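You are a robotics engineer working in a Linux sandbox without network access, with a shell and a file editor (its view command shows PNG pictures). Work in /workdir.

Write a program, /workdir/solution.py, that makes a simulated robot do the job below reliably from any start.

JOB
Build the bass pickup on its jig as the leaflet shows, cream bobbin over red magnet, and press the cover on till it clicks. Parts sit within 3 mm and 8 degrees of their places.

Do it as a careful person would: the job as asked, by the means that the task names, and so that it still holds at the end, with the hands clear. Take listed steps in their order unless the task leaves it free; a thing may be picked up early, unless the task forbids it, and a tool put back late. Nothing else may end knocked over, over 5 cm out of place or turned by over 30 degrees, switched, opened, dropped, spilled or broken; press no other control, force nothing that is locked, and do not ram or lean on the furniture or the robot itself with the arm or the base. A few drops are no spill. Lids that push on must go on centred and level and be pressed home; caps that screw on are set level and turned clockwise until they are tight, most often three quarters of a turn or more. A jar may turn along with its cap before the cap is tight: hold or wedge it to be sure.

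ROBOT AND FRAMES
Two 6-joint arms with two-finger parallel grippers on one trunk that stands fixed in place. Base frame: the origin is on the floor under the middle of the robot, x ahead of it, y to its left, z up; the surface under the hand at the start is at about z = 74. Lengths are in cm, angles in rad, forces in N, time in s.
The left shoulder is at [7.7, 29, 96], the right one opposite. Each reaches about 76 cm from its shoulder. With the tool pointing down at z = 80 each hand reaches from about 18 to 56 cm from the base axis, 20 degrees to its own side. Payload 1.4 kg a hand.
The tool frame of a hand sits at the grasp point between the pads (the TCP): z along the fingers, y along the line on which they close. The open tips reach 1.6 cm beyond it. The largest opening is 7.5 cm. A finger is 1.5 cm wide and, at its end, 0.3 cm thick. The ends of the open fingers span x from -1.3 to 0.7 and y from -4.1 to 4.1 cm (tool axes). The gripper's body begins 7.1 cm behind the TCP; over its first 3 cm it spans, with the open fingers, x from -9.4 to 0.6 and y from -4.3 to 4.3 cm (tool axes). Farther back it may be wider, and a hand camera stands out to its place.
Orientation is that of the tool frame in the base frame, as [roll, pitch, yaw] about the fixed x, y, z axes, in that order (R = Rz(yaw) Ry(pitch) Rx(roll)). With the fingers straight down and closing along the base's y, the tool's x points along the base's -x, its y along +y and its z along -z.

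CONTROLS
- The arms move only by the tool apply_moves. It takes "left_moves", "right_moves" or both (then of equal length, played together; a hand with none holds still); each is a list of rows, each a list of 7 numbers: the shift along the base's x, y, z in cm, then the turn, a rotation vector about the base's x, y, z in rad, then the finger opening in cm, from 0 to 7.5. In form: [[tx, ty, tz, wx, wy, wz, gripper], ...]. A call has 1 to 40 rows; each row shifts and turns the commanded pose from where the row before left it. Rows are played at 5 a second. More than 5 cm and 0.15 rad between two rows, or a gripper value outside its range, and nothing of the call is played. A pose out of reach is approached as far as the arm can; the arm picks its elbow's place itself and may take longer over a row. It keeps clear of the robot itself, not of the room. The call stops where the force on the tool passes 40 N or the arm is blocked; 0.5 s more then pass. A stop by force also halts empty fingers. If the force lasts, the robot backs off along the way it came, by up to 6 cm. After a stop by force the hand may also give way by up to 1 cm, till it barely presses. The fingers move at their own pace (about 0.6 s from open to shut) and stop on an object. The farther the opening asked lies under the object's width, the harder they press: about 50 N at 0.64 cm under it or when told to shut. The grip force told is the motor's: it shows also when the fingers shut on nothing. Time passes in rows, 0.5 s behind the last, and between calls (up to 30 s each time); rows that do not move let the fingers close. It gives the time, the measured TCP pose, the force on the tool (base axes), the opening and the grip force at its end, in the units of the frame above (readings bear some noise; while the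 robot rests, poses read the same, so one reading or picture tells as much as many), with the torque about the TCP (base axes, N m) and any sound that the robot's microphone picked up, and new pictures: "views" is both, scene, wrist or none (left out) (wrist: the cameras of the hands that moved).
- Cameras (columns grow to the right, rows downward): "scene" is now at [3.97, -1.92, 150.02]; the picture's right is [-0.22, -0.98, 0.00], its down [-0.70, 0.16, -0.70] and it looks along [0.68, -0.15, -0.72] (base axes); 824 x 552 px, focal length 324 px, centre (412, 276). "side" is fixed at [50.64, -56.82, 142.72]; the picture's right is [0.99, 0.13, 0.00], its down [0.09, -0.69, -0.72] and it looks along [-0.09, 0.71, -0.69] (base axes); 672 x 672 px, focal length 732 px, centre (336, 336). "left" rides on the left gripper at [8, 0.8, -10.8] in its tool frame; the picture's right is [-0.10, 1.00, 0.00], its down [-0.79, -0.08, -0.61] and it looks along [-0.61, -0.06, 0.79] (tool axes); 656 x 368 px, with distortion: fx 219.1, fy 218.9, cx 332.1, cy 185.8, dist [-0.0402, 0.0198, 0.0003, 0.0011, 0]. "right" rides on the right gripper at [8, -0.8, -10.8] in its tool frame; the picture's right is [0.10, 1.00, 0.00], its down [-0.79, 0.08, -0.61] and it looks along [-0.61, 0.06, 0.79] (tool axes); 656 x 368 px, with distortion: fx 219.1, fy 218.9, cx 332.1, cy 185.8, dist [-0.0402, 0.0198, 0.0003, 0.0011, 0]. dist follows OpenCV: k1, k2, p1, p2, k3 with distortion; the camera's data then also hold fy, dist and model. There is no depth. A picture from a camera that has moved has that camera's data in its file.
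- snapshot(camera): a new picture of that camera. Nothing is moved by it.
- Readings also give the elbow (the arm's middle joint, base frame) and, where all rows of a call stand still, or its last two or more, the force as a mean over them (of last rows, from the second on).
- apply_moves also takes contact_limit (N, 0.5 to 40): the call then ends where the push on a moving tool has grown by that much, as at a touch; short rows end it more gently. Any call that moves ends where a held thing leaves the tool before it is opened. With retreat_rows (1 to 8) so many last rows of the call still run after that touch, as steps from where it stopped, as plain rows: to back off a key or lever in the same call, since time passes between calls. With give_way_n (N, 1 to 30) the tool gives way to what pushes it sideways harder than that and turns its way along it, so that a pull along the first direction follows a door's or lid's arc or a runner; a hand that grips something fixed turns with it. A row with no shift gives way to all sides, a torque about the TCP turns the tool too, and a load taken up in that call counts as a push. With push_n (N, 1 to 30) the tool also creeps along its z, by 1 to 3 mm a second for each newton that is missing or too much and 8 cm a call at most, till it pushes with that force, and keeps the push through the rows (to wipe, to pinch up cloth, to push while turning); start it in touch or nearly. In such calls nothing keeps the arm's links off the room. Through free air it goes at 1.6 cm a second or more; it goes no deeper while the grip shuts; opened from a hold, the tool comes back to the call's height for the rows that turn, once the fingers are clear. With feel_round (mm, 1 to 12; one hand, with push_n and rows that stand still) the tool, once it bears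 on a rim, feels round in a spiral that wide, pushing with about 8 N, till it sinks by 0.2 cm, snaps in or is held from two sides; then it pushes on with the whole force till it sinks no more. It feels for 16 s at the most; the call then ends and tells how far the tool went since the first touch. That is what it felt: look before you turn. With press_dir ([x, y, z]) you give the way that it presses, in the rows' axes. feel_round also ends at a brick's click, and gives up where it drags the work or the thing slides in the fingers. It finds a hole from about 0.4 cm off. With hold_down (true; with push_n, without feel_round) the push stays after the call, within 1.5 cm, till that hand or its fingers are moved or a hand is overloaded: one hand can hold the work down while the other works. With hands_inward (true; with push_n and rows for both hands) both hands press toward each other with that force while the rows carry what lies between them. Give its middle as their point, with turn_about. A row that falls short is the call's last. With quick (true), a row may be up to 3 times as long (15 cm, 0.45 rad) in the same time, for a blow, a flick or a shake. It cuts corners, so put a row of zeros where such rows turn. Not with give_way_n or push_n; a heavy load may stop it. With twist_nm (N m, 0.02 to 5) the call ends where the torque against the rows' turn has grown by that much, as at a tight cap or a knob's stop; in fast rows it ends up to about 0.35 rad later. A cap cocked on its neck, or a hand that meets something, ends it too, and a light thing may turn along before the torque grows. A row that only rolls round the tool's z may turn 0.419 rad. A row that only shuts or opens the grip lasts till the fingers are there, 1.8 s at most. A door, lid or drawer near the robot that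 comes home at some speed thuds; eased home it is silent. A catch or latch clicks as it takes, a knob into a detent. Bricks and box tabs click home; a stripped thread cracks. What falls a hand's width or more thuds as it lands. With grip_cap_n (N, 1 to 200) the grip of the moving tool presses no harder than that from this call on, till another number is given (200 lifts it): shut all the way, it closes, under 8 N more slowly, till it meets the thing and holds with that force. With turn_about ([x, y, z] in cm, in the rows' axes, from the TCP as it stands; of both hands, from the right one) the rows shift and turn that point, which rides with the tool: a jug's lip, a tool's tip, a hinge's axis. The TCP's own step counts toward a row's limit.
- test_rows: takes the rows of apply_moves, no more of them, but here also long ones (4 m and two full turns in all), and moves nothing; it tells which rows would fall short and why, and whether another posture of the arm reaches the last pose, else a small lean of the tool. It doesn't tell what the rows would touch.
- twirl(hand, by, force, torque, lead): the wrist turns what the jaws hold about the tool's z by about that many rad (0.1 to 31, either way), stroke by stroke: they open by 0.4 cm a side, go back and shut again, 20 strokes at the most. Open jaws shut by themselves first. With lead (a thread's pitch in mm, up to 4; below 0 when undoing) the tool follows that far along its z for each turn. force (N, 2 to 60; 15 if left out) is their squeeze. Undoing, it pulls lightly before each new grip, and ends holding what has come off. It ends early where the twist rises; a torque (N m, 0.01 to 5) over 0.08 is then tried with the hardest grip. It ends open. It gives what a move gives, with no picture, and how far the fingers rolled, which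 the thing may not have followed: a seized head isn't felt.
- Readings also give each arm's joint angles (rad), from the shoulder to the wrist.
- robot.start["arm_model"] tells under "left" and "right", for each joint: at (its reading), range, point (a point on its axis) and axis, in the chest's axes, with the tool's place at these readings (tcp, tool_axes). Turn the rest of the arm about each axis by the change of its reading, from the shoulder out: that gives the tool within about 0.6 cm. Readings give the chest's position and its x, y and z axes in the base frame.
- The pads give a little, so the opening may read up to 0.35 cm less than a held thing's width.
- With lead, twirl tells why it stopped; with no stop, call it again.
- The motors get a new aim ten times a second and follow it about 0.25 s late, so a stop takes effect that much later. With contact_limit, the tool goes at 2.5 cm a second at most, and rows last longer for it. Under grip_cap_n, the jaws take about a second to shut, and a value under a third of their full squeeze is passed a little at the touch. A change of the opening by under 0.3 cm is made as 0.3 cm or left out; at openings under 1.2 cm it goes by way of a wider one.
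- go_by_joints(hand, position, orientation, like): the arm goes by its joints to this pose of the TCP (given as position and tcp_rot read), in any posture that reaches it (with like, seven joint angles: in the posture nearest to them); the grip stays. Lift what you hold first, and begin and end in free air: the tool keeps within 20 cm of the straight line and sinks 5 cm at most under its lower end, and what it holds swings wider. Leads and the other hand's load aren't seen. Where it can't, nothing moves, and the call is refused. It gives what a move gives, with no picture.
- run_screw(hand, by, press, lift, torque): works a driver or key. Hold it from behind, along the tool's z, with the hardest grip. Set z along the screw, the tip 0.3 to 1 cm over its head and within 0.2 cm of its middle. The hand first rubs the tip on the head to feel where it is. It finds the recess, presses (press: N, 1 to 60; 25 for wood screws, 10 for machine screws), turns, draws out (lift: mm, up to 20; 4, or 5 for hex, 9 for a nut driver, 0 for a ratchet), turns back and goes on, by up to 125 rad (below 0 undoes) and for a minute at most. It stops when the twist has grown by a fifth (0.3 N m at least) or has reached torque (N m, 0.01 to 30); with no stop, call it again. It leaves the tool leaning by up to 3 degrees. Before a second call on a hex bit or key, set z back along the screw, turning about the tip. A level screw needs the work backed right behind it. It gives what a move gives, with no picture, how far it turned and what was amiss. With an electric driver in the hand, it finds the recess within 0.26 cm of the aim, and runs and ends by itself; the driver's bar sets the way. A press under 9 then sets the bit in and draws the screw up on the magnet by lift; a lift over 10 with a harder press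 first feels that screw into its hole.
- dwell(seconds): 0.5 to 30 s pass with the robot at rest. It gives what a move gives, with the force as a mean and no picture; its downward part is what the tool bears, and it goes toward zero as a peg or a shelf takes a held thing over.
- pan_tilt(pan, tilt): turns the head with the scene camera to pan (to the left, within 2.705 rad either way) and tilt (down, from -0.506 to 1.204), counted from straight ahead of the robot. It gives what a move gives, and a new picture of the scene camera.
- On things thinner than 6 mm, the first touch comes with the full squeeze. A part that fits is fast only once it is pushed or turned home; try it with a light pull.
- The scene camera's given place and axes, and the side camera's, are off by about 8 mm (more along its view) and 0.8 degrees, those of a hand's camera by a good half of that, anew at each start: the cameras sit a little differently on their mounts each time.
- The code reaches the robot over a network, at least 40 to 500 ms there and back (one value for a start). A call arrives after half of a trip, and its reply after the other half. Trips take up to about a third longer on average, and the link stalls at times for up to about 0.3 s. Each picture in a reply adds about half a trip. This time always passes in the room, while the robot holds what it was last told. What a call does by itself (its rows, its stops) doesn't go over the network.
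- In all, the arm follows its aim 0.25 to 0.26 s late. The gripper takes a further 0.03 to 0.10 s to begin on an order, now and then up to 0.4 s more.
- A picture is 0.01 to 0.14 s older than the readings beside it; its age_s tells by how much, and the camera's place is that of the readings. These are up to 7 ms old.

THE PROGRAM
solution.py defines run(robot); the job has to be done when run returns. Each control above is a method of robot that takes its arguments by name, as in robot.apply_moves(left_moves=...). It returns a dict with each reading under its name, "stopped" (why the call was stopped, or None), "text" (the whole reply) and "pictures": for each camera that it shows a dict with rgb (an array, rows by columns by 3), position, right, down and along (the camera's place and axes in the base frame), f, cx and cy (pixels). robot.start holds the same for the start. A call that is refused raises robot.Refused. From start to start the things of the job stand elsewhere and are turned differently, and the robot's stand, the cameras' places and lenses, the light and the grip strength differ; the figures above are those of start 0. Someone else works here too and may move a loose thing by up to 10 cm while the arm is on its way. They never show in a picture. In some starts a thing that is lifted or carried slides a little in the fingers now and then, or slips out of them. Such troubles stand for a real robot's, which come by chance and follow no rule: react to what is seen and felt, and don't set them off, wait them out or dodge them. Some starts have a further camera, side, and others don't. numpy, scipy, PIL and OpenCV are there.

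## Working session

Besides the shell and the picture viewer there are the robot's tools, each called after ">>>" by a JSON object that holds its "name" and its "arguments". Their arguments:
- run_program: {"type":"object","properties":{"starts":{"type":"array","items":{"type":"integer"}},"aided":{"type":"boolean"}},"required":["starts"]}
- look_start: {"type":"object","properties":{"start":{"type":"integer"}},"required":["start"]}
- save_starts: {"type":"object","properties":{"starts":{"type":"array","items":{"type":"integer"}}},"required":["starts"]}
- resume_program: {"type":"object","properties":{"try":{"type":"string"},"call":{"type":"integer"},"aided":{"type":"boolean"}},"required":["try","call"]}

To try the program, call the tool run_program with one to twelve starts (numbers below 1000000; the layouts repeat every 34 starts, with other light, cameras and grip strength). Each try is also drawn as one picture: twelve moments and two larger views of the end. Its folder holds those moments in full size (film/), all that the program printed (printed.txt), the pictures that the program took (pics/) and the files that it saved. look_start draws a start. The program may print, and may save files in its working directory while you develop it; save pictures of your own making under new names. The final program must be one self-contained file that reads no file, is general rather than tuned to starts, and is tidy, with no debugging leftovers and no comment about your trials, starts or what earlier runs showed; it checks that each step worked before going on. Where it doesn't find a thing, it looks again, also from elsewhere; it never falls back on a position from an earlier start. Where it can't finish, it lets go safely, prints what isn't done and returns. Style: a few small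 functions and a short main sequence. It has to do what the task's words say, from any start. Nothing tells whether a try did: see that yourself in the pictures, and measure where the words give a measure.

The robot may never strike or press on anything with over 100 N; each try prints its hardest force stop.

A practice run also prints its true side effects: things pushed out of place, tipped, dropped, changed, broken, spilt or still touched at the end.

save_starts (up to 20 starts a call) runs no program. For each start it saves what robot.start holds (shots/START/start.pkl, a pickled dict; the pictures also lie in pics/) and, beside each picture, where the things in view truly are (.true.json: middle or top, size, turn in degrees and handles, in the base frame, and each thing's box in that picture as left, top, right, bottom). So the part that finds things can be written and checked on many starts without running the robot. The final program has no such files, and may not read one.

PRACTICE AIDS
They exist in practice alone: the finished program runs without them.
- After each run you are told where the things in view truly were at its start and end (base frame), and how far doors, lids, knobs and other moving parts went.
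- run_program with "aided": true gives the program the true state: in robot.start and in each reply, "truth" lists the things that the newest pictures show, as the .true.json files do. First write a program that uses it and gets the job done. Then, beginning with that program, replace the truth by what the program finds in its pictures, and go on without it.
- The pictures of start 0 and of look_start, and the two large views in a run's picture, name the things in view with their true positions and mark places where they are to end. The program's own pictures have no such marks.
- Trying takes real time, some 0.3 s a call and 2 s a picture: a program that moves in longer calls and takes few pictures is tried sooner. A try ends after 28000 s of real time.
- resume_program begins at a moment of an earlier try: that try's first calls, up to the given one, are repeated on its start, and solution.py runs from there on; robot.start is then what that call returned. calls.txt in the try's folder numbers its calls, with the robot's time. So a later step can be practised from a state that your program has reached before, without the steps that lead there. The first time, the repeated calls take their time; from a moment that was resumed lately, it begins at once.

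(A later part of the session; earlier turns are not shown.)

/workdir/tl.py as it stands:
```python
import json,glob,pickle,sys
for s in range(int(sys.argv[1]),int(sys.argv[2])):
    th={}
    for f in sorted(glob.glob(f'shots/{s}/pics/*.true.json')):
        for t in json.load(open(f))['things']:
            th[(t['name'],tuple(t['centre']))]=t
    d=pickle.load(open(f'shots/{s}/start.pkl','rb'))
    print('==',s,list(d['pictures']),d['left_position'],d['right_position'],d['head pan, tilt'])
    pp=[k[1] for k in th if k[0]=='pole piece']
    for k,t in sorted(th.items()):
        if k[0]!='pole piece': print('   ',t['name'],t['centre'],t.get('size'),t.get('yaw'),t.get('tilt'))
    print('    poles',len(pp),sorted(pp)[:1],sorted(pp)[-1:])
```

```bash
cd /workdir; python3 tl.py 20 40 | grep -v -e thumb -e valve -e flannel
```

```text
== 20 ['scene', 'right', 'left', 'side'] [31.36, 11.33, 96.58] [33.63, -20.4, 98.79] [-0.033, 0.993]
    bass pickup cover [61.3, 19.2, 75.0] [9.1, 4.8, 2.1] -83.0 0
    black bobbin [41.9, -17.1, 74.6] [8.6, 2.1, 1.2] -58.0 0
    blue bar magnet [55.0, 14.5, 75.2] [7.2, 1.2, 0.6] -88.0 0
    brass base plate [44.0, 14.2, 76.0] [11.4, 5.0, 1.6] -90.0 0
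    cream bobbin [41.6, -0.4, 74.6] [8.6, 2.1, 1.2] -71.0 0
    red bar magnet [48.4, 14.1, 74.3] [7.2, 1.2, 0.6] -93.0 180
    poles 8 [(48.6, -17.9, 75.5)] [(59.4, -14.1, 75.5)]
== 21 ['scene', 'right', 'left', 'side'] [30.58, 13.44, 96.55] [24.73, -47.62, 98.62] [-0.073, 0.948]
    bass pickup cover [61.8, 17.6, 75.0] [9.1, 4.8, 2.1] -91.0 0
    black bobbin [34.5, -3.7, 74.6] [8.6, 2.1, 1.2] -107.0 0
    blue bar magnet [55.1, 14.2, 75.2] [7.2, 1.2, 0.6] -90.0 0
    brass base plate [44.0, 14.2, 76.0] [11.4, 5.0, 1.6] -90.0 0
    cream bobbin [44.5, 1.3, 74.6] [8.6, 2.1, 1.2] -77.0 0
    red bar magnet [49.3, 14.5, 74.3] [7.2, 1.2, 0.6] -90.0 0
    poles 8 [(48.6, -17.9, 75.5)] [(59.4, -14.1, 75.5)]
== 22 ['scene', 'right', 'left', 'side'] [26.05, 7.68, 99.72] [24.97, -47.78, 96.37] [-0.115, 1.014]
    bass pickup cover [60.8, 19.2, 75.0] [9.1, 4.8, 2.1] -101.0 0
    black bobbin [42.8, -16.3, 74.6] [8.6, 2.1, 1.2] -84.0 0
    blue bar magnet [54.8, 13.9, 75.2] [7.2, 1.2, 0.6] -92.0 0
    brass base plate [44.0, 14.2, 76.0] [11.4, 5.0, 1.6] -90.0 0
    cream bobbin [37.8, -0.6, 74.6] [8.6, 2.1, 1.2] -104.0 0
    red bar magnet [42.4, 2.2, 74.3] [7.2, 1.2, 0.6] -97.0 0
    poles 8 [(48.6, -17.9, 75.5)] [(59.4, -14.1, 75.5)]
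== 23 ['scene', 'right', 'left', 'side'] [32.33, 9.0, 96.51] [28.2, -17.75, 102.45] [-0.026, 0.979]
    bass pickup cover [62.8, 3.3, 75.0] [9.1, 4.8, 2.1] -81.0 0
    black bobbin [43.1, -18.1, 74.6] [8.6, 2.1, 1.2] -94.0 0
    blue bar magnet [57.2, 16.1, 74.3] [7.2, 1.2, 0.6] -88.0 0
    brass base plate [44.0, 14.2, 76.0] [11.4, 5.0, 1.6] -90.0 0
    cream bobbin [42.2, 0.3, 74.6] [8.6, 2.1, 1.2] -89.0 0
    red bar magnet [48.7, 13.8, 74.3] [7.2, 1.2, 0.6] -90.0 0
    poles 8 [(48.6, -17.9, 75.5)] [(59.4, -14.1, 75.5)]
== 24 ['scene', 'right', 'left', 'side'] [30.99, 12.41, 96.57] [34.68, -18.72, 96.48] [-0.072, 0.986]
    bass pickup cover [61.9, 13.7, 75.0] [9.1, 4.8, 2.1] -88.0 0
    black bobbin [43.0, -10.8, 74.6] [8.6, 2.1, 1.2] -92.0 0
    blue bar magnet [55.3, 14.5, 75.2] [7.2, 1.2, 0.6] -93.0 0
    brass base plate [44.0, 14.2, 76.0] [11.4, 5.0, 1.6] -90.0 0
    cream bobbin [40.7, 1.9, 74.6] [8.6, 2.1, 1.2] -94.0 0
    red bar magnet [49.1, 15.8, 74.3] [7.2, 1.2, 0.6] -84.0 0
    poles 8 [(48.6, -17.9, 75.5)] [(59.4, -14.1, 75.5)]
== 25 ['scene', 'right', 'left', 'side'] [27.49, 44.69, 101.15] [34.1, -19.94, 96.55] [-0.246, 0.93]
    bass pickup cover [64.9, 8.9, 75.0] [9.1, 4.8, 2.1] -117.0 0
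    black bobbin [34.9, 0.1, 74.6] [8.6, 2.1, 1.2] -120.0 0
    blue bar magnet [55.1, 14.2, 75.2] [7.2, 1.2, 0.6] -90.0 0
    brass base plate [44.0, 14.2, 76.0] [11.4, 5.0, 1.6] -90.0 0
    cream bobbin [42.3, 0.2, 74.6] [8.6, 2.1, 1.2] -96.0 0
    red bar magnet [51.0, 13.9, 75.2] [7.2, 1.2, 0.6] -88.0 0
    poles 8 [(48.6, -17.9, 75.5)] [(59.4, -14.1, 75.5)]
== 26 ['scene', 'right', 'left', 'side'] [31.75, 10.02, 96.59] [25.08, -47.61, 96.29] [0.01, 1.056]
    bass pickup cover [61.5, 13.6, 75.0] [9.1, 4.8, 2.1] -86.0 0
    black bobbin [37.6, -12.1, 74.6] [8.6, 2.1, 1.2] -109.0 0
    blue bar magnet [55.7, 14.3, 75.2] [7.2, 1.2, 0.6] -78.0 0
    brass base plate [44.0, 14.2, 76.0] [11.4, 5.0, 1.6] -90.0 0
    cream bobbin [43.4, 2.5, 74.6] [8.6, 2.1, 1.2] -82.0 0
    red bar magnet [49.4, 14.2, 74.6] [7.2, 1.2, 0.6] -90.0 90
    poles 8 [(48.6, -17.9, 75.5)] [(59.4, -14.1, 75.5)]
== 27 ['scene', 'right', 'left', 'side'] [31.44, 11.53, 96.6] [33.98, -20.17, 96.51] [0.105, 1.009]
    bass pickup cover [64.1, 9.6, 75.0] [9.1, 4.8, 2.1] -91.0 0
    black bobbin [45.0, -2.9, 74.6] [8.6, 2.1, 1.2] -101.0 0
    blue bar magnet [55.1, 14.2, 75.2] [7.2, 1.2, 0.6] -90.0 0
    brass base plate [44.0, 14.2, 76.0] [11.4, 5.0, 1.6] -90.0 0
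    cream bobbin [38.1, 1.7, 74.6] [8.6, 2.1, 1.2] -107.0 0
    red bar magnet [49.6, 18.5, 74.3] [7.2, 1.2, 0.6] -91.0 0
    poles 8 [(48.6, -17.9, 75.5)] [(59.4, -14.1, 75.5)]
== 28 ['scene', 'right', 'left', 'side'] [30.85, 12.59, 96.57] [25.31, -47.52, 100.54] [0.099, 1.19]
    bass pickup cover [62.0, 13.8, 75.0] [9.1, 4.8, 2.1] -90.0 0
    black bobbin [42.4, -10.0, 74.6] [8.6, 2.1, 1.2] -96.0 0
    blue bar magnet [56.1, 18.3, 74.6] [7.2, 1.2, 0.6] -63.0 90
    brass base plate [44.0, 14.2, 76.0] [11.4, 5.0, 1.6] -90.0 0
    cream bobbin [38.3, 1.6, 74.6] [8.6, 2.1, 1.2] -102.0 0
    red bar magnet [49.1, 13.9, 74.6] [7.2, 1.2, 0.6] -87.0 90
    poles 8 [(48.6, -17.9, 75.5)] [(59.4, -14.1, 75.5)]
== 29 ['scene', 'right', 'left', 'side'] [30.75, 13.7, 96.53] [24.98, -47.62, 102.19] [-0.126, 1.014]
    bass pickup cover [61.8, 12.0, 75.0] [9.1, 4.8, 2.1] -103.0 0
    black bobbin [39.4, -13.3, 74.6] [8.6, 2.1, 1.2] -82.0 0
    blue bar magnet [57.6, 14.2, 74.3] [7.2, 1.2, 0.6] -88.0 180
    brass base plate [44.0, 14.2, 76.0] [11.4, 5.0, 1.6] -90.0 0
    cream bobbin [38.2, -2.4, 74.6] [8.6, 2.1, 1.2] -100.0 0
    red bar magnet [49.1, 15.7, 74.3] [7.2, 1.2, 0.6] -84.0 0
    poles 8 [(48.6, -17.9, 75.5)] [(59.4, -14.1, 75.5)]
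== 30 ['scene', 'right', 'left', 'side'] [31.06, 12.15, 96.57] [25.39, -47.65, 99.38] [0.424, 1.112]
    bass pickup cover [66.9, 15.9, 75.0] [9.1, 4.8, 2.1] -59.0 0
    black bobbin [37.5, -9.7, 74.6] [8.6, 2.1, 1.2] -53.0 0
    blue bar magnet [49.0, 18.6, 74.3] [7.2, 1.2, 0.6] -91.0 0
    brass base plate [44.0, 14.2, 76.0] [11.4, 5.0, 1.6] -90.0 0
    cream bobbin [38.0, 0.7, 74.6] [8.6, 2.1, 1.2] -81.0 0
    red bar magnet [44.3, 3.4, 74.3] [7.2, 1.2, 0.6] -82.0 0
    poles 8 [(48.6, -17.9, 75.5)] [(59.4, -14.1, 75.5)]
== 31 ['scene', 'right', 'left', 'side'] [32.32, 8.33, 96.64] [25.35, -47.4, 101.0] [0.286, 0.85]
    bass pickup cover [67.5, 14.1, 75.0] [9.1, 4.8, 2.1] -101.0 0
    black bobbin [43.1, -16.7, 74.6] [8.6, 2.1, 1.2] -95.0 0
    blue bar magnet [56.8, 16.3, 74.3] [7.2, 1.2, 0.6] -93.0 0
    brass base plate [44.0, 14.2, 76.0] [11.4, 5.0, 1.6] -90.0 0
    cream bobbin [42.1, -0.8, 74.6] [8.6, 2.1, 1.2] -122.0 0
    red bar magnet [49.3, 16.3, 74.3] [7.2, 1.2, 0.6] -98.0 0
    poles 8 [(48.6, -17.9, 75.5)] [(59.4, -14.1, 75.5)]
== 32 ['scene', 'right', 'left', 'side'] [27.19, 44.75, 98.73] [25.07, -47.64, 96.25] [0.038, 0.925]
    bass pickup cover [62.2, 18.1, 75.0] [9.1, 4.8, 2.1] -102.0 0
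    black bobbin [45.0, -10.1, 74.6] [8.6, 2.1, 1.2] -94.0 0
    blue bar magnet [55.1, 14.2, 75.2] [7.2, 1.2, 0.6] -90.0 0
    brass base plate [44.0, 14.2, 76.0] [11.4, 5.0, 1.6] -90.0 0
    cream bobbin [37.9, -1.2, 74.6] [8.6, 2.1, 1.2] -74.0 0
    red bar magnet [50.0, 14.9, 75.0] [7.2, 1.2, 0.6] -103.0 12
    poles 8 [(48.6, -17.9, 75.5)] [(59.4, -14.1, 75.5)]
== 33 ['scene', 'right', 'left', 'side'] [31.38, 10.52, 96.59] [25.02, -47.37, 96.36] [-0.021, 0.995]
    bass pickup cover [62.6, 9.0, 75.0] [9.1, 4.8, 2.1] -89.0 0
    black bobbin [40.8, -14.0, 74.6] [8.6, 2.1, 1.2] -54.0 0
    blue bar magnet [56.6, 17.9, 74.3] [7.2, 1.2, 0.6] -85.0 0
    brass base plate [44.0, 14.2, 76.0] [11.4, 5.0, 1.6] -90.0 0
    cream bobbin [43.5, 0.4, 74.6] [8.6, 2.1, 1.2] -113.0 0
    red bar magnet [50.8, 14.6, 75.2] [7.2, 1.2, 0.6] -91.0 0
    poles 8 [(48.6, -17.9, 75.5)] [(59.4, -14.1, 75.5)]
== 34 ['scene', 'right', 'left', 'side'] [31.02, 10.82, 96.51] [33.46, -20.86, 96.51] [-0.058, 1.002]
    bass pickup cover [63.1, 11.3, 75.0] [9.1, 4.8, 2.1] -88.0 0
    black bobbin [39.3, -10.3, 74.6] [8.6, 2.1, 1.2] -103.0 0
    blue bar magnet [56.3, 18.0, 74.5] [7.2, 1.2, 0.6] -84.0 26
    brass base plate [44.0, 14.2, 76.0] [11.4, 5.0, 1.6] -90.0 0
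    cream bobbin [41.9, 0.9, 74.6] [8.6, 2.1, 1.2] -107.0 0
    red bar magnet [49.1, 15.8, 74.3] [7.2, 1.2, 0.6] -86.0 0
    poles 8 [(48.6, -17.9, 75.5)] [(59.4, -14.1, 75.5)]
== 35 ['scene', 'right', 'left', 'side'] [27.17, 44.64, 100.53] [25.02, -47.71, 100.23] [0.297, 1.005]
    bass pickup cover [60.4, 12.7, 75.0] [9.1, 4.8, 2.1] -88.0 0
    black bobbin [34.2, -2.1, 74.6] [8.6, 2.1, 1.2] -94.0 0
    blue bar magnet [55.0, 13.8, 75.2] [7.2, 1.2, 0.6] -92.0 0
    brass base plate [44.0, 14.2, 76.0] [11.4, 5.0, 1.6] -90.0 0
    cream bobbin [40.3, -1.1, 74.6] [8.6, 2.1, 1.2] -67.0 0
    red bar magnet [48.9, 18.0, 74.3] [7.2, 1.2, 0.6] -83.0 0
    poles 8 [(48.6, -17.9, 75.5)] [(59.4, -14.1, 75.5)]
== 36 ['scene', 'right', 'left', 'side'] [31.12, 11.81, 99.96] [24.85, -47.74, 96.19] [-0.051, 0.925]
    bass pickup cover [60.7, 15.8, 75.0] [9.1, 4.8, 2.1] -97.0 0
    black bobbin [44.7, -8.0, 74.6] [8.6, 2.1, 1.2] -81.0 0
    blue bar magnet [55.3, 13.8, 75.2] [7.2, 1.2, 0.6] -92.0 0
    brass base plate [44.0, 14.2, 76.0] [11.4, 5.0, 1.6] -90.0 0
    cream bobbin [38.5, -0.5, 74.6] [8.6, 2.1, 1.2] -112.0 0
    red bar magnet [49.2, 16.3, 74.3] [7.2, 1.2, 0.6] -95.0 0
    poles 8 [(48.6, -17.9, 75.5)] [(59.4, -14.1, 75.5)]
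== 37 ['scene', 'right', 'left', 'side'] [31.49, 11.6, 96.57] [33.42, -20.9, 96.51] [-0.056, 1.0]
    bass pickup cover [61.6, 15.2, 75.0] [9.1, 4.8, 2.1] -83.0 0
    black bobbin [38.6, -11.0, 74.6] [8.6, 2.1, 1.2] -70.0 0
    blue bar magnet [56.4, 13.8, 74.6] [7.2, 1.2, 0.6] -90.0 90
    brass base plate [44.0, 14.2, 76.0] [11.4, 5.0, 1.6] -90.0 0
    cream bobbin [41.0, 0.3, 74.6] [8.6, 2.1, 1.2] -102.0 0
    red bar magnet [50.4, 14.6, 75.2] [7.2, 1.2, 0.6] -86.0 0
    poles 8 [(48.6, -17.9, 75.5)] [(59.4, -14.1, 75.5)]
== 38 ['scene', 'right', 'left', 'side'] [31.49, 12.02, 96.49] [34.1, -19.24, 96.77] [-0.154, 1.0]
    bass pickup cover [64.5, 11.4, 75.0] [9.1, 4.8, 2.1] -104.0 0
    black bobbin [40.7, -15.3, 74.6] [8.6, 2.1, 1.2] -54.0 0
    blue bar magnet [57.3, 14.1, 74.3] [7.2, 1.2, 0.6] -89.0 0
    brass base plate [44.0, 14.2, 76.0] [11.4, 5.0, 1.6] -90.0 0
    cream bobbin [42.9, -0.9, 74.6] [8.6, 2.1, 1.2] -109.0 0
    red bar magnet [49.5, 14.2, 74.3] [7.2, 1.2, 0.6] -89.0 0
    poles 8 [(48.6, -17.9, 75.5)] [(59.4, -14.1, 75.5)]
== 39 ['scene', 'right', 'left', 'side'] [31.5, 11.59, 96.36] [25.05, -47.63, 98.54] [-0.031, 0.939]
    bass pickup cover [61.9, 7.3, 75.0] [9.1, 4.8, 2.1] -74.0 0
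    black bobbin [40.8, -10.3, 74.6] [8.6, 2.1, 1.2] -88.0 0
    blue bar magnet [55.3, 14.4, 75.2] [7.2, 1.2, 0.6] -88.0 0
    brass base plate [44.0, 14.2, 76.0] [11.4, 5.0, 1.6] -90.0 0
    cream bobbin [41.0, 0.1, 74.6] [8.6, 2.1, 1.2] -99.0 0
    red bar magnet [50.9, 14.2, 75.2] [7.2, 1.2, 0.6] -90.0 0
    poles 8 [(48.6, -17.9, 75.5)] [(59.4, -14.1, 75.5)]
```

>>> {"name": "look_start", "arguments": {"start": 3}}

```text
time: 0.0
left_position: [27.64, 44.94, 101.49]
left_tcp_rot: [3.138, -0.001, -3.14]
left_wrist_force: [-0.1, -0.5, -0.8]
left_torque: [-0.01, 0.0, 0.01]
left_opening: 7.51
left_grasp_force: 0.0
left_joint angles: [-0.518, 0.113, 0.0, 1.567, 1.461, 1.576, -0.517]
left_elbow: [10.29, 32.51, 122.21]
right_position: [33.18, -21.32, 96.5]
right_tcp_rot: [3.131, 0.003, 3.141]
right_wrist_force: [-0.3, -0.5, -0.2]
right_torque: [-0.02, 0.04, 0.0]
right_opening: 7.51
right_grasp_force: 0.1
right_joint angles: [0.264, 0.206, 0.0, 1.656, 1.272, 1.56, 0.264]
right_elbow: [13.09, -28.12, 121.79]
chest position: [-0.01, 0.02, 96.0]
chest axes: [[1.0, 0.0, 0.0], [0.0, 1.0, 0.0], [0.0, 0.0, 1.0]]
head pan, tilt: [-0.052, 1.007]
pictures: runs/003_start3/pics/000_scene.png, runs/003_start3/pics/000_right.png, runs/003_start3/pics/000_left.png, runs/003_start3/pics/000_side.png
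```

```bash
cd /workdir; python3 -c "
import cv2,numpy as np
im=cv2.imread('shots/1/pics/000_side.png')
cv2.imwrite('m0.png',cv2.resize(im[280:580,190:490],None,fx=4,fy=4,interpolation=cv2.INTER_CUBIC))
im=cv2.imread('shots/25/pics/000_scene.png')
cv2.imwrite('m1.png',cv2.resize(im[120:420,180:500],None,fx=4,fy=4,interpolation=cv2.INTER_CUBIC))
"
```

```text
(no output)
```

View /workdir/m0.png

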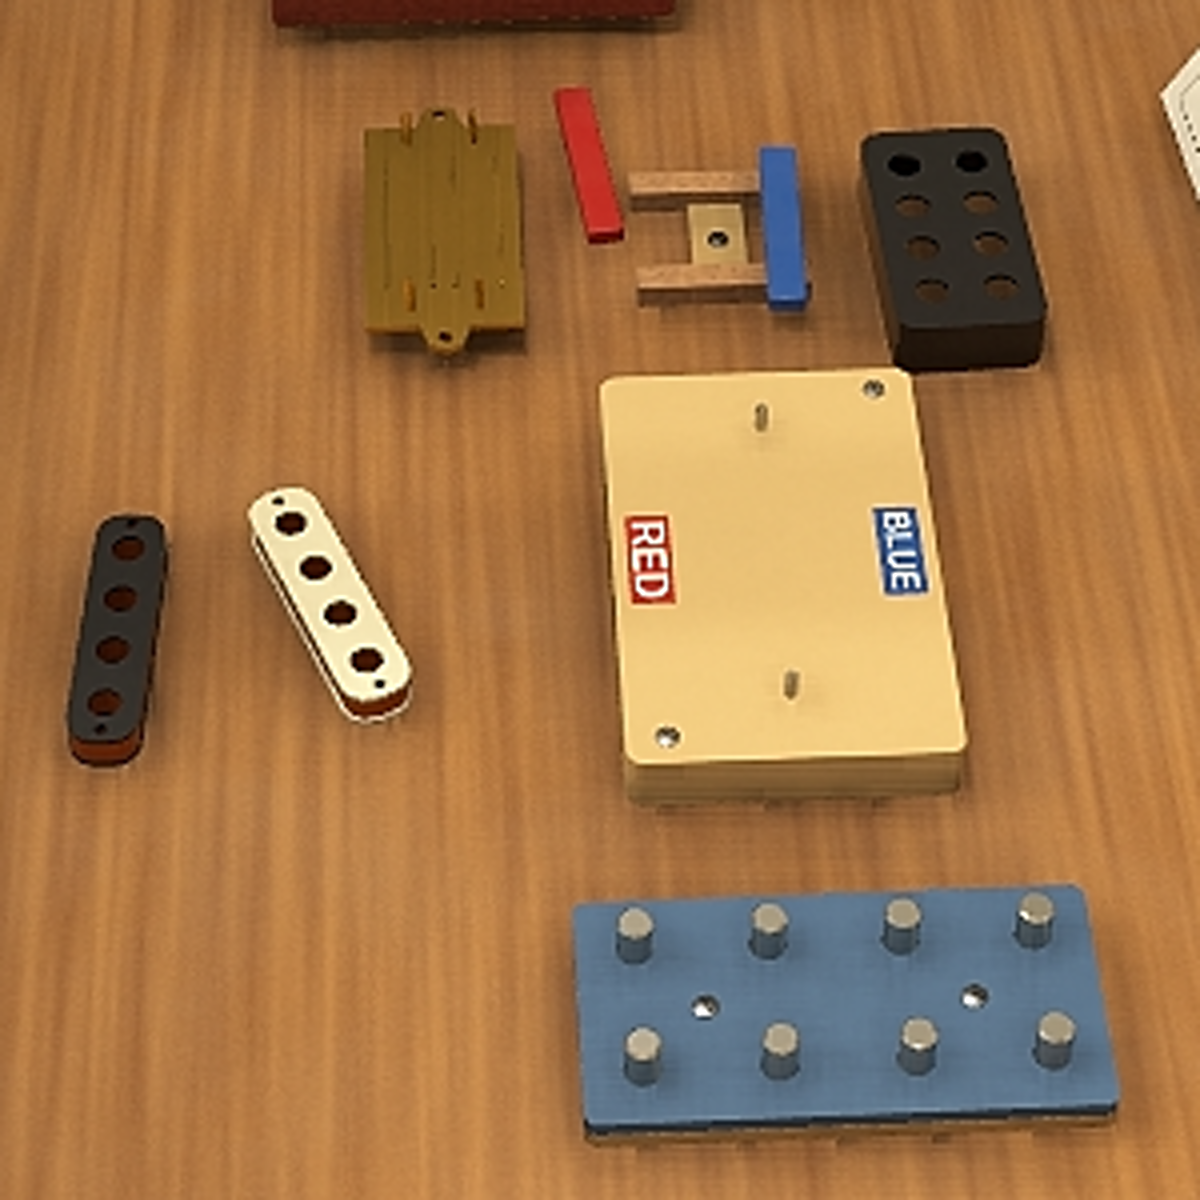

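View /workdir/m1.png

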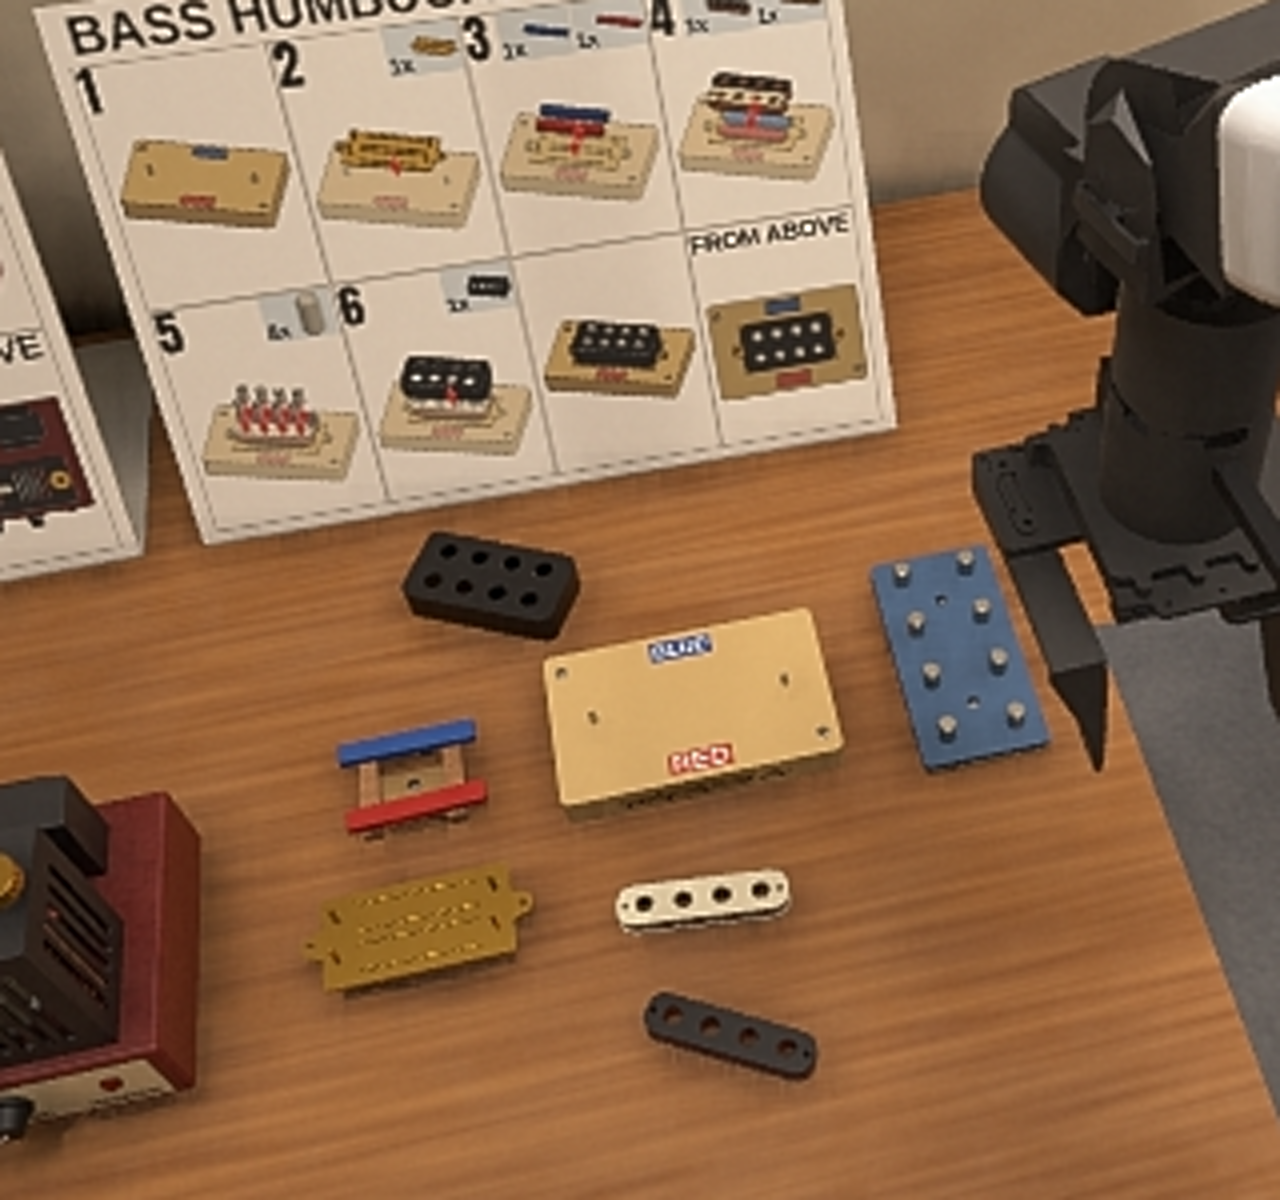

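```bash
cd /workdir; cat > kin.py <<'E'
import numpy as np, pickle
from scipy.spatial.transform import Rotation as Rot
from scipy.optimize import least_squares
def rv(v): return Rot.from_rotvec(v).as_matrix()
class Kin:
    def __init__(s,start,hand):
        m=start['arm_model'][hand]; idx=[0,1,3,4,5,6]
        s.at=np.array(m['at'])[idx]; s.rng=np.array(m['range'])[idx]
        s.pt=np.array(m['point'])[idx]+start['chest position']; s.ax=np.array(m['axis'])[idx]
        s.ax/=np.linalg.norm(s.ax,axis=1)[:,None]
        s.tcp=np.array(m['tcp'])+start['chest position']; s.R=Rot.from_matrix(np.array(m['tool_axes']).T).as_matrix()
    def fk(s,q,allp=False):
        R=np.eye(3);t=np.zeros(3);P=[]
        for i in range(6):
            P.append(R@s.pt[i]+t)
            Ri=rv(s.ax[i]*(q[i]-s.at[i])); t=t+R@(s.pt[i]-Ri@s.pt[i]); R=R@Ri
        if allp: return np.array(P+[R@s.tcp+t])
        return R@s.tcp+t,R@s.R
    def ik(s,p,R,q0=None):
        def f(q):
            a,b=s.fk(q); return np.r_[a-p,20*Rot.from_matrix(b@R.T).as_rotvec()]
        q0=s.at if q0 is None else q0
        r=least_squares(f,np.clip(q0,s.rng[:,0]+1e-3,s.rng[:,1]-1e-3),bounds=(s.rng[:,0],s.rng[:,1]))
        return r.x,np.linalg.norm(r.fun)
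R0=np.diag([-1.,1,-1])
def att(yaw,lean,roll=0):
    # yaw 0: camera toward -x. lean>0: tips pushed away from the camera side
    return rv([0,0,np.radians(yaw)])@rv([0,-np.radians(lean),0])@rv([np.radians(roll),0,0])@R0
E
cat > t1.py <<'E'
from kin import *
st=pickle.load(open('shots/0/start.pkl','rb'))
for hand,p in [('left',(53.5,0,77.5)),('left',(44,14.2,76)),('left',(55,14.2,75.5)),('left',(63,12,76)),('left',(67,15,76)),('left',(63.5,4,76)),('left',(38,0,75.5)),('right',(53.5,0,77.5)),('right',(59.4,-14.1,77)),('right',(48.6,-17.9,77)),('right',(40,-12,76))]:
    k=Kin(st,hand); print(hand,p)
    for yaw in (-90,90,0,-45,45):
        out=[]
        for lean in range(-40,61,10):
            best=None
            for q6 in (-1.5,0,1.5):
                q0=k.at.copy();q0[5]=q6
                q,e=k.ik(np.array(p),att(yaw,lean),q0)
                if best is None or e<best[1]: best=(q,e)
                if e<.01:break
            q,e=best
            out.append(f'{lean}:{q[2]:.2f}/{q[5]:.2f}' if e<0.01 else '')
        print('   yaw',yaw,' '.join(o for o in out if o))
E
python3 t1.py
```

```text
left (53.5, 0, 77.5)
   yaw -90 30:0.71/-1.02 40:0.96/-1.01 50:1.14/-0.99 60:1.27/-0.93
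   yaw 90 -40:1.16/1.98 -30:1.06/1.98 -20:0.92/2.00 -10:0.69/2.02
   yaw 0 20:0.54/0.55 30:1.04/0.54 40:1.33/0.52 50:1.54/0.47 60:1.70/0.40
   yaw -45 20:0.66/-0.22 30:1.15/-0.21 40:1.45/-0.20 50:1.67/-0.18 60:1.83/-0.14
   yaw 45 
left (44, 14.2, 76)
   yaw -90 -40:0.77/-0.77 -30:1.04/-0.87 -20:1.24/-0.95 -10:1.40/-1.02 0:1.53/-1.08 10:1.64/-1.14 20:1.73/-1.19 30:1.80/-1.24 40:1.85/-1.29 50:1.88/-1.33 60:1.89/-1.38
   yaw 90 -40:1.85/1.63 -30:1.85/1.68 -20:1.83/1.74 -10:1.79/1.80 0:1.73/1.86 10:1.65/1.94 20:1.54/2.02
   yaw 0 -20:0.60/0.30 -10:1.07/0.33 0:1.38/0.36 10:1.64/0.38 20:1.86/0.39 30:2.06/0.39 40:2.23/0.38 50:2.37/0.35 60:2.48/0.30
   yaw -45 -20:0.60/-0.30 -10:1.07/-0.33 0:1.38/-0.35 10:1.64/-0.37 20:1.86/-0.38 30:2.06/-0.39 40:2.23/-0.37 50:2.38/-0.34 60:2.48/-0.29
   yaw 45 -40:0.77/0.78 -30:1.04/0.87 -20:1.24/0.95 -10:1.40/1.02 0:1.53/1.08 10:1.64/1.14 20:1.73/1.19 30:1.80/1.24 40:1.85/1.29 50:1.88/1.34 60:1.89/1.39
left (55, 14.2, 75.5)
   yaw -90 0:0.52/-1.18 10:0.79/-1.23 20:0.95/-1.27 30:1.05/-1.31 40:1.12/-1.35 50:1.15/-1.39 60:1.16/-1.43
   yaw 90 -40:1.10/1.62 -30:1.11/1.66 -20:1.09/1.70 -10:1.03/1.75 0:0.94/1.80 10:0.80/1.86 20:0.54/1.93
   yaw 0 10:0.77/0.30 20:1.20/0.30 30:1.50/0.30 40:1.73/0.28 50:1.91/0.25 60:2.04/0.21
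   yaw -45 10:0.78/-0.45 20:1.18/-0.46 30:1.46/-0.46 40:1.68/-0.44 50:1.85/-0.40 60:1.98/-0.34
   yaw 45 10:0.79/1.07 20:1.01/1.10 30:1.17/1.12 40:1.29/1.14 50:1.38/1.14 60:1.45/1.11
left (63, 12, 76)
   yaw -90 
   yaw 90 
   yaw 0 30:0.74/0.29 40:1.16/0.27 50:1.42/0.24 60:1.60/0.20
   yaw -45 30:0.64/-0.46 40:1.08/-0.43 50:1.34/-0.39 60:1.52/-0.33
   yaw 45 50:0.46/1.09 60:0.74/1.05
left (67, 15, 76)
   yaw -90 
   yaw 90 
   yaw 0 40:0.87/0.21 50:1.21/0.19 60:1.42/0.15
   yaw -45 40:0.65/-0.49 50:1.05/-0.45 60:1.27/-0.37
   yaw 45 60:0.26/0.92
left (63.5, 4, 76)
   yaw -90 
   yaw 90 
   yaw 0 40:0.72/0.38 50:1.10/0.34 60:1.32/0.28
   yaw -45 40:0.77/-0.32 50:1.14/-0.28 60:1.35/-0.23
   yaw 45 
left (38, 0, 75.5)
   yaw -90 -20:0.52/-0.65 -10:0.98/-0.70 0:1.26/-0.75 10:1.47/-0.79 20:1.65/-0.81 30:1.81/-0.83 40:1.94/-0.82 50:2.05/-0.80 60:2.14/-0.73
   yaw 90 
   yaw 0 -10:0.94/0.65 0:1.24/0.69 10:1.47/0.72 20:1.66/0.75 30:1.83/0.76 40:1.97/0.75 50:2.09/0.72 60:2.19/0.65
   yaw -45 -10:0.67/-0.03 0:1.15/-0.03 10:1.47/-0.03 20:1.73/-0.03 30:1.96/-0.03 40:2.15/-0.03 50:2.31/-0.03 60:2.43/-0.02
   yaw 45 -40:1.13/1.14 -30:1.25/1.23 -20:1.35/1.30 -10:1.41/1.37 0:1.46/1.44 10:1.48/1.50 20:1.48/1.57 30:1.45/1.65 40:1.40/1.74 50:1.32/1.86 60:1.18/2.03
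right (53.5, 0, 77.5)
   yaw -90 -40:1.16/1.98 -30:1.07/1.98 -20:0.92/2.00 -10:0.69/2.02
   yaw 90 30:0.70/-1.02 40:0.96/-1.01 50:1.14/-0.99 60:1.27/-0.93
   yaw 0 20:0.54/0.55 30:1.04/0.54 40:1.33/0.52 50:1.54/0.47 60:1.70/0.40
   yaw -45 
   yaw 45 20:0.66/-0.22 30:1.15/-0.21 40:1.45/-0.20 50:1.67/-0.18 60:1.83/-0.14
right (59.4, -14.1, 77)
   yaw -90 -40:0.48/1.62 -30:0.48/1.65 -20:0.37/1.69
   yaw 90 40:0.47/-1.36 50:0.59/-1.40 60:0.63/-1.43
   yaw 0 20:0.73/0.28 30:1.18/0.27 40:1.47/0.26 50:1.68/0.23 60:1.84/0.19
   yaw -45 30:0.70/1.09 40:0.93/1.10 50:1.08/1.09 60:1.20/1.04
   yaw 45 20:0.68/-0.48 30:1.12/-0.48 40:1.40/-0.45 50:1.61/-0.41 60:1.76/-0.35
right (48.6, -17.9, 77)
   yaw -90 -40:1.55/1.51 -30:1.57/1.57 -20:1.57/1.63 -10:1.55/1.69 0:1.51/1.75 10:1.44/1.82 20:1.35/1.90 30:1.22/1.99
   yaw 90 -30:0.87/-0.99 -20:1.07/-1.07 -10:1.22/-1.14 0:1.34/-1.20 10:1.44/-1.26 20:1.51/-1.31 30:1.56/-1.37 40:1.59/-1.43 50:1.59/-1.49 60:1.57/-1.58
   yaw 0 -10:0.63/0.23 0:1.11/0.25 10:1.43/0.26 20:1.69/0.27 30:1.91/0.27 40:2.10/0.26 50:2.27/0.23 60:2.39/0.20
   yaw -45 -20:0.81/0.86 -10:1.08/0.92 0:1.27/0.98 10:1.43/1.03 20:1.57/1.07 30:1.68/1.10 40:1.76/1.12 50:1.84/1.13 60:1.89/1.12
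   yaw 45 -10:0.74/-0.43 0:1.14/-0.46 10:1.43/-0.49 20:1.67/-0.50 30:1.87/-0.50 40:2.05/-0.49 50:2.20/-0.45 60:2.31/-0.39
right (40, -12, 76)
   yaw -90 -40:2.06/1.72 -30:2.06/1.77 -20:2.03/1.82 -10:1.97/1.88 0:1.90/1.95 10:1.80/2.03
   yaw 90 -40:0.93/-0.68 -30:1.18/-0.77 -20:1.37/-0.85 -10:1.53/-0.93 0:1.67/-0.99 10:1.79/-1.05 20:1.90/-1.10 30:1.98/-1.14 40:2.05/-1.18 50:2.09/-1.22 60:2.12/-1.24
   yaw 0 -20:1.02/0.37 -10:1.32/0.41 0:1.57/0.44 10:1.79/0.46 20:1.99/0.48 30:2.17/0.49 40:2.33/0.48 50:2.46/0.45 60:2.56/0.39
   yaw -45 -40:1.18/0.84 -30:1.36/0.94 -20:1.50/1.02 -10:1.62/1.10 0:1.72/1.17 10:1.80/1.23 20:1.86/1.30 30:1.90/1.36 40:1.92/1.43 50:1.92/1.51 60:1.89/1.62
   yaw 45 -20:0.95/-0.22 -10:1.28/-0.25 0:1.55/-0.27 10:1.79/-0.28 20:2.00/-0.29 30:2.20/-0.30 40:2.37/-0.29 50:2.52/-0.26 60:2.62/-0.23
```

```bash
cd /workdir; mkdir -p dev; cat > dev/lib0.py <<'E'
import numpy as np, pickle, time
from scipy.spatial.transform import Rotation as Rot
np.set_printoptions(precision=3,suppress=True,linewidth=160)
def rv(v): return Rot.from_rotvec(v).as_matrix()
def lg(R): return Rot.from_matrix(R).as_rotvec()
R0=np.diag([-1.,1,-1])
def att(yaw,lean,roll=0):
    return rv([0,0,np.radians(yaw)])@rv([0,-np.radians(lean),0])@rv([np.radians(roll),0,0])@R0
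LOG=[]
class Arm:
    def __init__(s,robot,hand):
        s.r=robot;s.h=hand;s.read(robot.start);s.cp,s.cR=s.p.copy(),s.R.copy();s.g=7.5
    def read(s,o):
        s.o=o;s.p=np.array(o[s.h+'_position']);s.R=Rot.from_euler('xyz',o[s.h+'_tcp_rot']).as_matrix()
    def go(s,p,R=None,g=None,step=2.5,hold=0,**kw):
        R=s.cR if R is None else R; p=np.array(p,float)
        if g is not None:s.g=g
        d=p-s.cp;w=lg(R@s.cR.T);n=int(max(1,np.ceil(np.linalg.norm(d)/step),np.ceil(np.linalg.norm(w)/.12)))
        rows=[[*map(float,d/n),*map(float,w/n),s.g]]*n+[[0]*6+[s.g]]*hold
        for i in range(0,len(rows),40):
            o=s.r.apply_moves(**{s.h+'_moves':rows[i:i+40]},**kw)
        s.read(o);s.cp,s.cR=p,R
        print(s.h,'t',o['time'],'to',p,'err',s.p-p,np.degrees(lg(s.R@R.T)),'F',o[s.h+'_wrist_force'],'open',o[s.h+'_opening'],o[s.h+'_grasp_force'],o['stopped'])
        LOG.append(('move',s.h,p,R,{k:v for k,v in o.items() if k!='pictures'}))
        return o
def snap(robot,cam,tag=''):
    o=robot.snapshot(camera=cam)
    LOG.append(('snap',cam,tag,o))
    return o
def dump():
    pickle.dump(LOG,open('log.pkl','wb'))
E
cat > dev/e1.py <<'E'
def run(robot):
    L,R=Arm(robot,'left'),Arm(robot,'right')
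    o=L.go([32,20,102],att(0,10)); print(o['text'])
    L.go([46,14,88],att(0,5)); o=snap(robot,'left'); print(o['text'], o.keys())
    L.go([40,14,82],att(0,-10)); snap(robot,'left')
    L.go([44,14,80],att(0,0)); snap(robot,'left')
    L.go([48,14,79],att(0,20)); snap(robot,'left')
    L.go([55,14,80],att(0,20)); snap(robot,'left')
    L.go([63,12,80],att(0,40)); snap(robot,'left')
    L.go([62,10,90],att(0,45)); snap(robot,'left')
    L.go([67,10,90],att(0,50)); snap(robot,'left')
    L.go([62,0,90],att(-10,50)); snap(robot,'left')
    L.go([48,5,90],att(0,10))
    L.go([50,2,88],att(80,-20)); snap(robot,'left')
    L.go([53,0,84],att(90,-25)); snap(robot,'left')
    L.go([53,0,80],att(90,-25)); snap(robot,'left'); snap(robot,'side')
    R.go([38,-20,90],att(20,10))
    R.go([44,-6,84],att(20,25)); snap(robot,'right')
    L.go([53,0,80],g=2); snap(robot,'left'); snap(robot,'side'); snap(robot,'right')
    L.go([53,0,80],g=0,hold=3); snap(robot,'left')
    R.go([38,-20,90],att(20,10))
    L.go([46,6,88],att(90,-25),g=7.5)
    L.go([44,10,86],att(90,0)); snap(robot,'left')
    L.go([44,12,80],att(90,0)); snap(robot,'left')
    L.go([44,10,86],att(90,0))
    L.go([38,0,79],att(70,-20)); snap(robot,'left'); snap(robot,'side')
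    dump()
E
cat dev/lib0.py dev/e1.py > solution.py
```

```text
(no output)
```

>>> {"name": "run_program", "arguments": {"starts": [1], "aided": true}}

```text
start 1: the program ran to its end; ended at 58 s after 46 calls; force stops 0; side effects: none; picture: runs/004_start1/film.png
truly, at the start (base frame, cm): brass base plate middle [44.0, 14.2, 76.0], turned -90.0 degrees; red bar magnet middle [48.9, 18.0, 74.3], turned -83.0 degrees; cream bobbin middle [40.3, -1.1, 74.6], turned -67.0 degrees; blue bar magnet middle [55.0, 13.8, 75.2], turned -92.0 degrees; black bobbin middle [34.2, -2.1, 74.6], turned -94.0 degrees; pole piece middle [48.6, -14.1, 75.5], turned -90.0 degrees; pole piece middle [48.6, -17.9, 75.5], turned -90.0 degrees; pole piece middle [52.2, -14.1, 75.5], turned -90.0 degrees; pole piece middle [52.2, -17.9, 75.5], turned -90.0 degrees; pole piece middle [55.8, -14.1, 75.5], turned -90.0 degrees; pole piece middle [55.8, -17.9, 75.5], turned -90.0 degrees; pole piece middle [59.4, -14.1, 75.5], turned -90.0 degrees; pole piece middle [59.4, -17.9, 75.5], turned -90.0 degrees; bass pickup cover middle [60.4, 12.7, 75.0], turned -88.0 degrees; thumb nut middle [42.1, 48.1, 89.7], turned -90.0 degrees; valve cage middle [42.1, 38.0, 86.0], turned -90.0 degrees
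truly, at the end (base frame, cm): brass base plate middle [44.0, 14.2, 76.0], turned -90.0 degrees; red bar magnet middle [48.9, 18.0, 74.3], turned -83.0 degrees; cream bobbin middle [40.3, -1.1, 74.6], turned -67.0 degrees; blue bar magnet middle [55.0, 13.8, 75.2], turned -92.0 degrees; black bobbin middle [34.2, -2.1, 74.6], turned -94.0 degrees; pole piece middle [48.6, -14.1, 75.5], turned -90.0 degrees; pole piece middle [48.6, -17.9, 75.5], turned -90.0 degrees; pole piece middle [52.2, -14.1, 75.5], turned -90.0 degrees; pole piece middle [52.2, -17.9, 75.5], turned -90.0 degrees; pole piece middle [55.8, -14.1, 75.5], turned -90.0 degrees; pole piece middle [55.8, -17.9, 75.5], turned -90.0 degrees; pole piece middle [59.4, -14.1, 75.5], turned -90.0 degrees; pole piece middle [59.4, -17.9, 75.5], turned -90.0 degrees; bass pickup cover middle [60.4, 12.7, 75.0], turned -88.0 degrees; thumb nut middle [42.1, 27.9, 89.7], turned -90.0 degrees; amplifier tone knob middle [37.6, 32.2, 77.5], turned to -135.0 degrees (shut -135.0, open 135.0)
truly, parts that move: amplifier tone knob turns from -135 (shut) to 135 (open) degrees: -135 at the start, -135 to -135 on the way, -135 at the end
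ures'])
left t 7.8 to [40. 14. 82.] err [0.67 0.   0.58] [-0.089 -1.807  0.106] F [-0.3, 1.0, 0.8] open 7.5 0.0 None
left t 9.6 to [44. 14. 80.] err [ 0.09 -0.2   0.62] [-0.32  -0.516  0.204] F [-2.8, 0.6, 1.6] open 7.5 0.0 None
left t 11.6 to [48. 14. 79.] err [-0.25  0.13 -0.74] [-0.09   0.977  0.462] F [3.4, -0.8, -1.1] open 7.5 0.0 None
left t 13.6 to [55. 14. 80.] err [ 0.11 -0.4   0.43] [-0.082 -0.913  0.346] F [-4.3, 0.1, 0.5] open 7.5 0.1 None
left t 15.8 to [63. 12. 80.] err [-0.21  0.13  0.4 ] [-0.248  0.408  0.287] F [-4.7, 1.9, 0.5] open 7.5 0.1 None
left t 18.2 to [62. 10. 90.] err [-0.26  0.24 -1.7 ] [ 0.525  1.51  -0.103] F [-0.1, 0.3, -1.7] open 7.5 0.0 None
left t 20.0 to [67. 10. 90.] err [-0.04 -0.55  0.67] [-1.069 -1.003 -0.243] F [-5.9, 2.0, -0.5] open 7.5 0.1 None
left t 22.4 to [62.  0. 90.] err [ 0.01 -0.06 -0.99] [0.212 0.874 0.352] F [5.8, -2.9, 1.0] open 7.5 0.0 None
left t 25.1 to [48.  5. 90.] err [ 0.18 -0.51  0.51] [-0.206 -1.172 -0.416] F [2.6, -2.4, 0.8] open 7.5 0.1 None
left t 28.6 to [50.  2. 88.] err [ 0.01 -0.21 -0.26] [ 0.414  0.012 -0.642] F [-2.0, 0.2, -0.5] open 7.5 0.0 None
left t 30.6 to [53.  0. 84.] err [ 0.03 -0.05  0.85] [ 0.071 -0.81  -0.437] F [-4.3, 0.4, 0.2] open 7.5 0.0 None
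left t 32.4 to [53.  0. 80.] err [ 0.18 -0.16  1.01] [ 0.071 -0.81  -0.322] F [-2.9, 0.7, 1.1] open 7.5 0.1 None
right t 36.9 to [ 38. -20.  90.] err [-0.57 -0.16 -0.07] [0.249 0.733 0.17 ] F [-2.5, -1.4, 0.1] open 7.5 0.1 None
right t 39.1 to [44. -6. 84.] err [-0.39 -0.36  0.1 ] [-0.068  0.728  0.403] F [-2.0, -1.6, 0.4] open 7.5 0.2 None
left t 41.2 to [53.  0. 80.] err [ 0.11 -0.14  0.78] [ 0.13  -0.707 -0.256] F [-0.2, -0.5, 0.3] open 1.96 0.1 None
left t 44.6 to [53.  0. 80.] err [ 0.1  -0.11  0.71] [ 0.132 -0.551 -0.042] F [0.6, 0.2, 0.4] open 0.0 46.0 None
right t 47.5 to [ 38. -20.  90.] err [ 0.48  0.12 -0.41] [-0.211 -0.837 -0.173] F [2.5, 1.6, -0.3] open 7.5 0.1 None
left t 49.3 to [46.  6. 88.] err [-0.07 -0.22 -0.64] [0.697 1.39  0.155] F [5.0, -1.1, -1.0] open 7.47 0.1 None
left t 51.0 to [44. 10. 86.] err [-0.13  0.09 -0.62] [-0.112  0.894 -0.299] F [-0.9, 1.0, -1.2] open 7.47 0.1 None
left t 53.0 to [44. 12. 80.] err [ 0.06 -0.32  0.73] [-0.515 -0.206  0.104] F [-0.4, -0.9, 0.1] open 7.47 0.0 None
left t 55.0 to [44. 10. 86.] err [-0.2   0.12 -0.77] [-0.112  1.123 -0.299] F [-0.8, 0.9, -1.3] open 7.47 0.0 None
left t 57.0 to [38.  0. 79.] err [0.   0.05 0.45] [0.645 0.091 0.686] F [-1.4, 0.7, 0.3] open 7.47 0.2 None
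```

```bash
cd /workdir; ls runs/004_start1 runs/004_start1/pics | head -70; head -c 2500 runs/004_start1/printed.txt; head -20 runs/004_start1/calls.txt
```

```text
runs/004_start1:
calls.txt
film
film.png
log.pkl
pics
printed.txt
solution.py

runs/004_start1/pics:
000_left.json
000_left.png
000_right.json
000_right.png
000_scene.json
000_scene.png
000_side.json
000_side.png
004_left.json
004_left.png
006_left.json
006_left.png
008_left.json
008_left.png
011_left.json
011_left.png
013_left.json
013_left.png
015_left.json
015_left.png
018_left.json
018_left.png
020_left.json
020_left.png
022_left.json
022_left.png
026_left.json
026_left.png
029_left.json
029_left.png
031_left.json
031_left.png
032_side.json
032_side.png
036_right.json
036_right.png
038_left.json
038_left.png
039_side.json
039_side.png
041_right.json
041_right.png
043_left.json
043_left.png
048_left.json
048_left.png
051_left.json
051_left.png
054_left.json
054_left.png
055_side.json
055_side.png
left t 2.9 to [ 32.  20. 102.] err [-0.33  0.16  0.08] [-0.09   0.546  0.019] F [-2.2, 0.7, -2.3] open 7.5 0.1 None
time: 2.9
left_position: [31.67, 20.16, 102.08]
left_tcp_rot: [-3.14, 0.165, -3.141]
left_wrist_force: [-2.2, 0.7, -2.3]
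left_torque: [-0.05, 0.0, -0.07]
left_opening: 7.5
left_grasp_force: 0.1
left_joint angles: [0.346, 0.035, 0.0, 1.611, 1.339, 1.625, 0.34]
left_elbow: [8.8, 28.99, 122.41]
right_position: [25.03, -47.87, 98.27]
right_tcp_rot: [-3.126, -0.009, 3.133]
right_wrist_force: [-0.2, -0.1, 0.5]
right_torque: [0.02, 0.02, 0.02]
right_opening: 7.5
right_grasp_force: 0.0
right_joint angles: [-0.642, 0.084, 0.0, 1.73, 1.326, 1.588, -0.634]
right_elbow: [9.4, -32.51, 122.3]
left joints allow a turn about the tool's z of: [2.618, -1.745]
chest position: [0.01, -0.01, 96.0]
chest axes: [[1.0, 0.0, 0.0], [0.0, 1.0, 0.0], [0.0, 0.0, 1.0]]
head pan, tilt: [0.152, 1.028]
left t 5.6 to [46. 14. 88.] err [0.02 0.18 0.23] [ 0.374 -0.673 -0.285] F [-4.8, 2.3, -0.6] open 7.5 0.0 None
taken dict_keys(['stopped', 'text', 'taken', 'truth', 'pictures'])
left t 7.8 to [40. 14. 82.] err [0.67 0.   0.58] [-0.089 -1.807  0.106] F [-0.3, 1.0, 0.8] open 7.5 0.0 None
left t 9.6 to [44. 14. 80.] err [ 0.09 -0.2   0.62] [-0.32  -0.516  0.204] F [-2.8, 0.6, 1.6] open 7.5 0.0 None
left t 11.6 to [48. 14. 79.] err [-0.25  0.13 -0.74] [-0.09   0.977  0.462] F [3.4, -0.8, -1.1] open 7.5 0.0 None
left t 13.6 to [55. 14. 80.] err [ 0.11 -0.4   0.43] [-0.082 -0.913  0.346] F [-4.3, 0.1, 0.5] open 7.5 0.1 None
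left t 15.8 to [63. 12. 80.] err [-0.21  0.13  0.4 ] [-0.248  0.408  0.287] F [-4.7, 1.9, 0.5] open 7.5 0.1 None
left t 18.2 to [62. 10. 90.] err [-0.26  0.24 -1.7 ] [ 0.525  1.51  -0.103] F [-0.1, 0.3, -1.7] open 7.5 0.0 None
left t 20.0 to [67. 10. 90.] err [-0.04 -0.55  0.67] [-1.069 -1.003 -0.243] F [-5.9, 2.0, -0.5] open 7.5 0.1 None
left t 22.4 to [62.  0. 90.] err [ 0.01 -0.06 -0.99] [0.212 0.874 0.352] F [5.8, -2.9, 1.0] open 7.5 0.0 None
left t 25.1 to [48.  5. 90.] err [ 0.18 -0.51  0.51] [-0.206 -1.172 -0.416] F [2.6, -2.4, 0.8] open 7.5 0.1 None
left t 28.6 to [50.  2. 88.] err [ 0.01 -0.21 -0.26] [ 0.414  0.012 -0.642] F [-2.0, 0.2, -0.5] open 7.5 0.0 None
left t 30.6 to [53.  0. 84.] err [ 0.03 -0.05  0.85] [ 0.071 -0.81  -0.437] F [-4.3, 0.4, 0.2] open 7.5 0.0 None
left t 32.4 to [53.  0. 80.] err [ 0.18 -0.16  1.01] [ 0.071 -0.81  -0.322] F [-2.9, 0.7, 1.1] open 7.5 0.1 None
right t 36.9 to [ 38. -20.  90.] err [-0.57 -0.16 -0.07] [0.249 0.733 0.171 2.9 s apply_moves
2 5.6 s apply_moves
3 6.0 s snapshot
4 7.8 s apply_moves
5 8.2 s snapshot
6 9.6 s apply_moves
7 10.0 s snapshot
8 11.6 s apply_moves
9 12.0 s snapshot
10 13.6 s apply_moves
11 14.0 s snapshot
12 15.8 s apply_moves
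13 16.1 s snapshot
14 18.2 s apply_moves
15 18.6 s snapshot
16 20.0 s apply_moves
17 20.4 s snapshot
18 22.4 s apply_moves
19 22.8 s snapshot
20 25.1 s apply_moves
```

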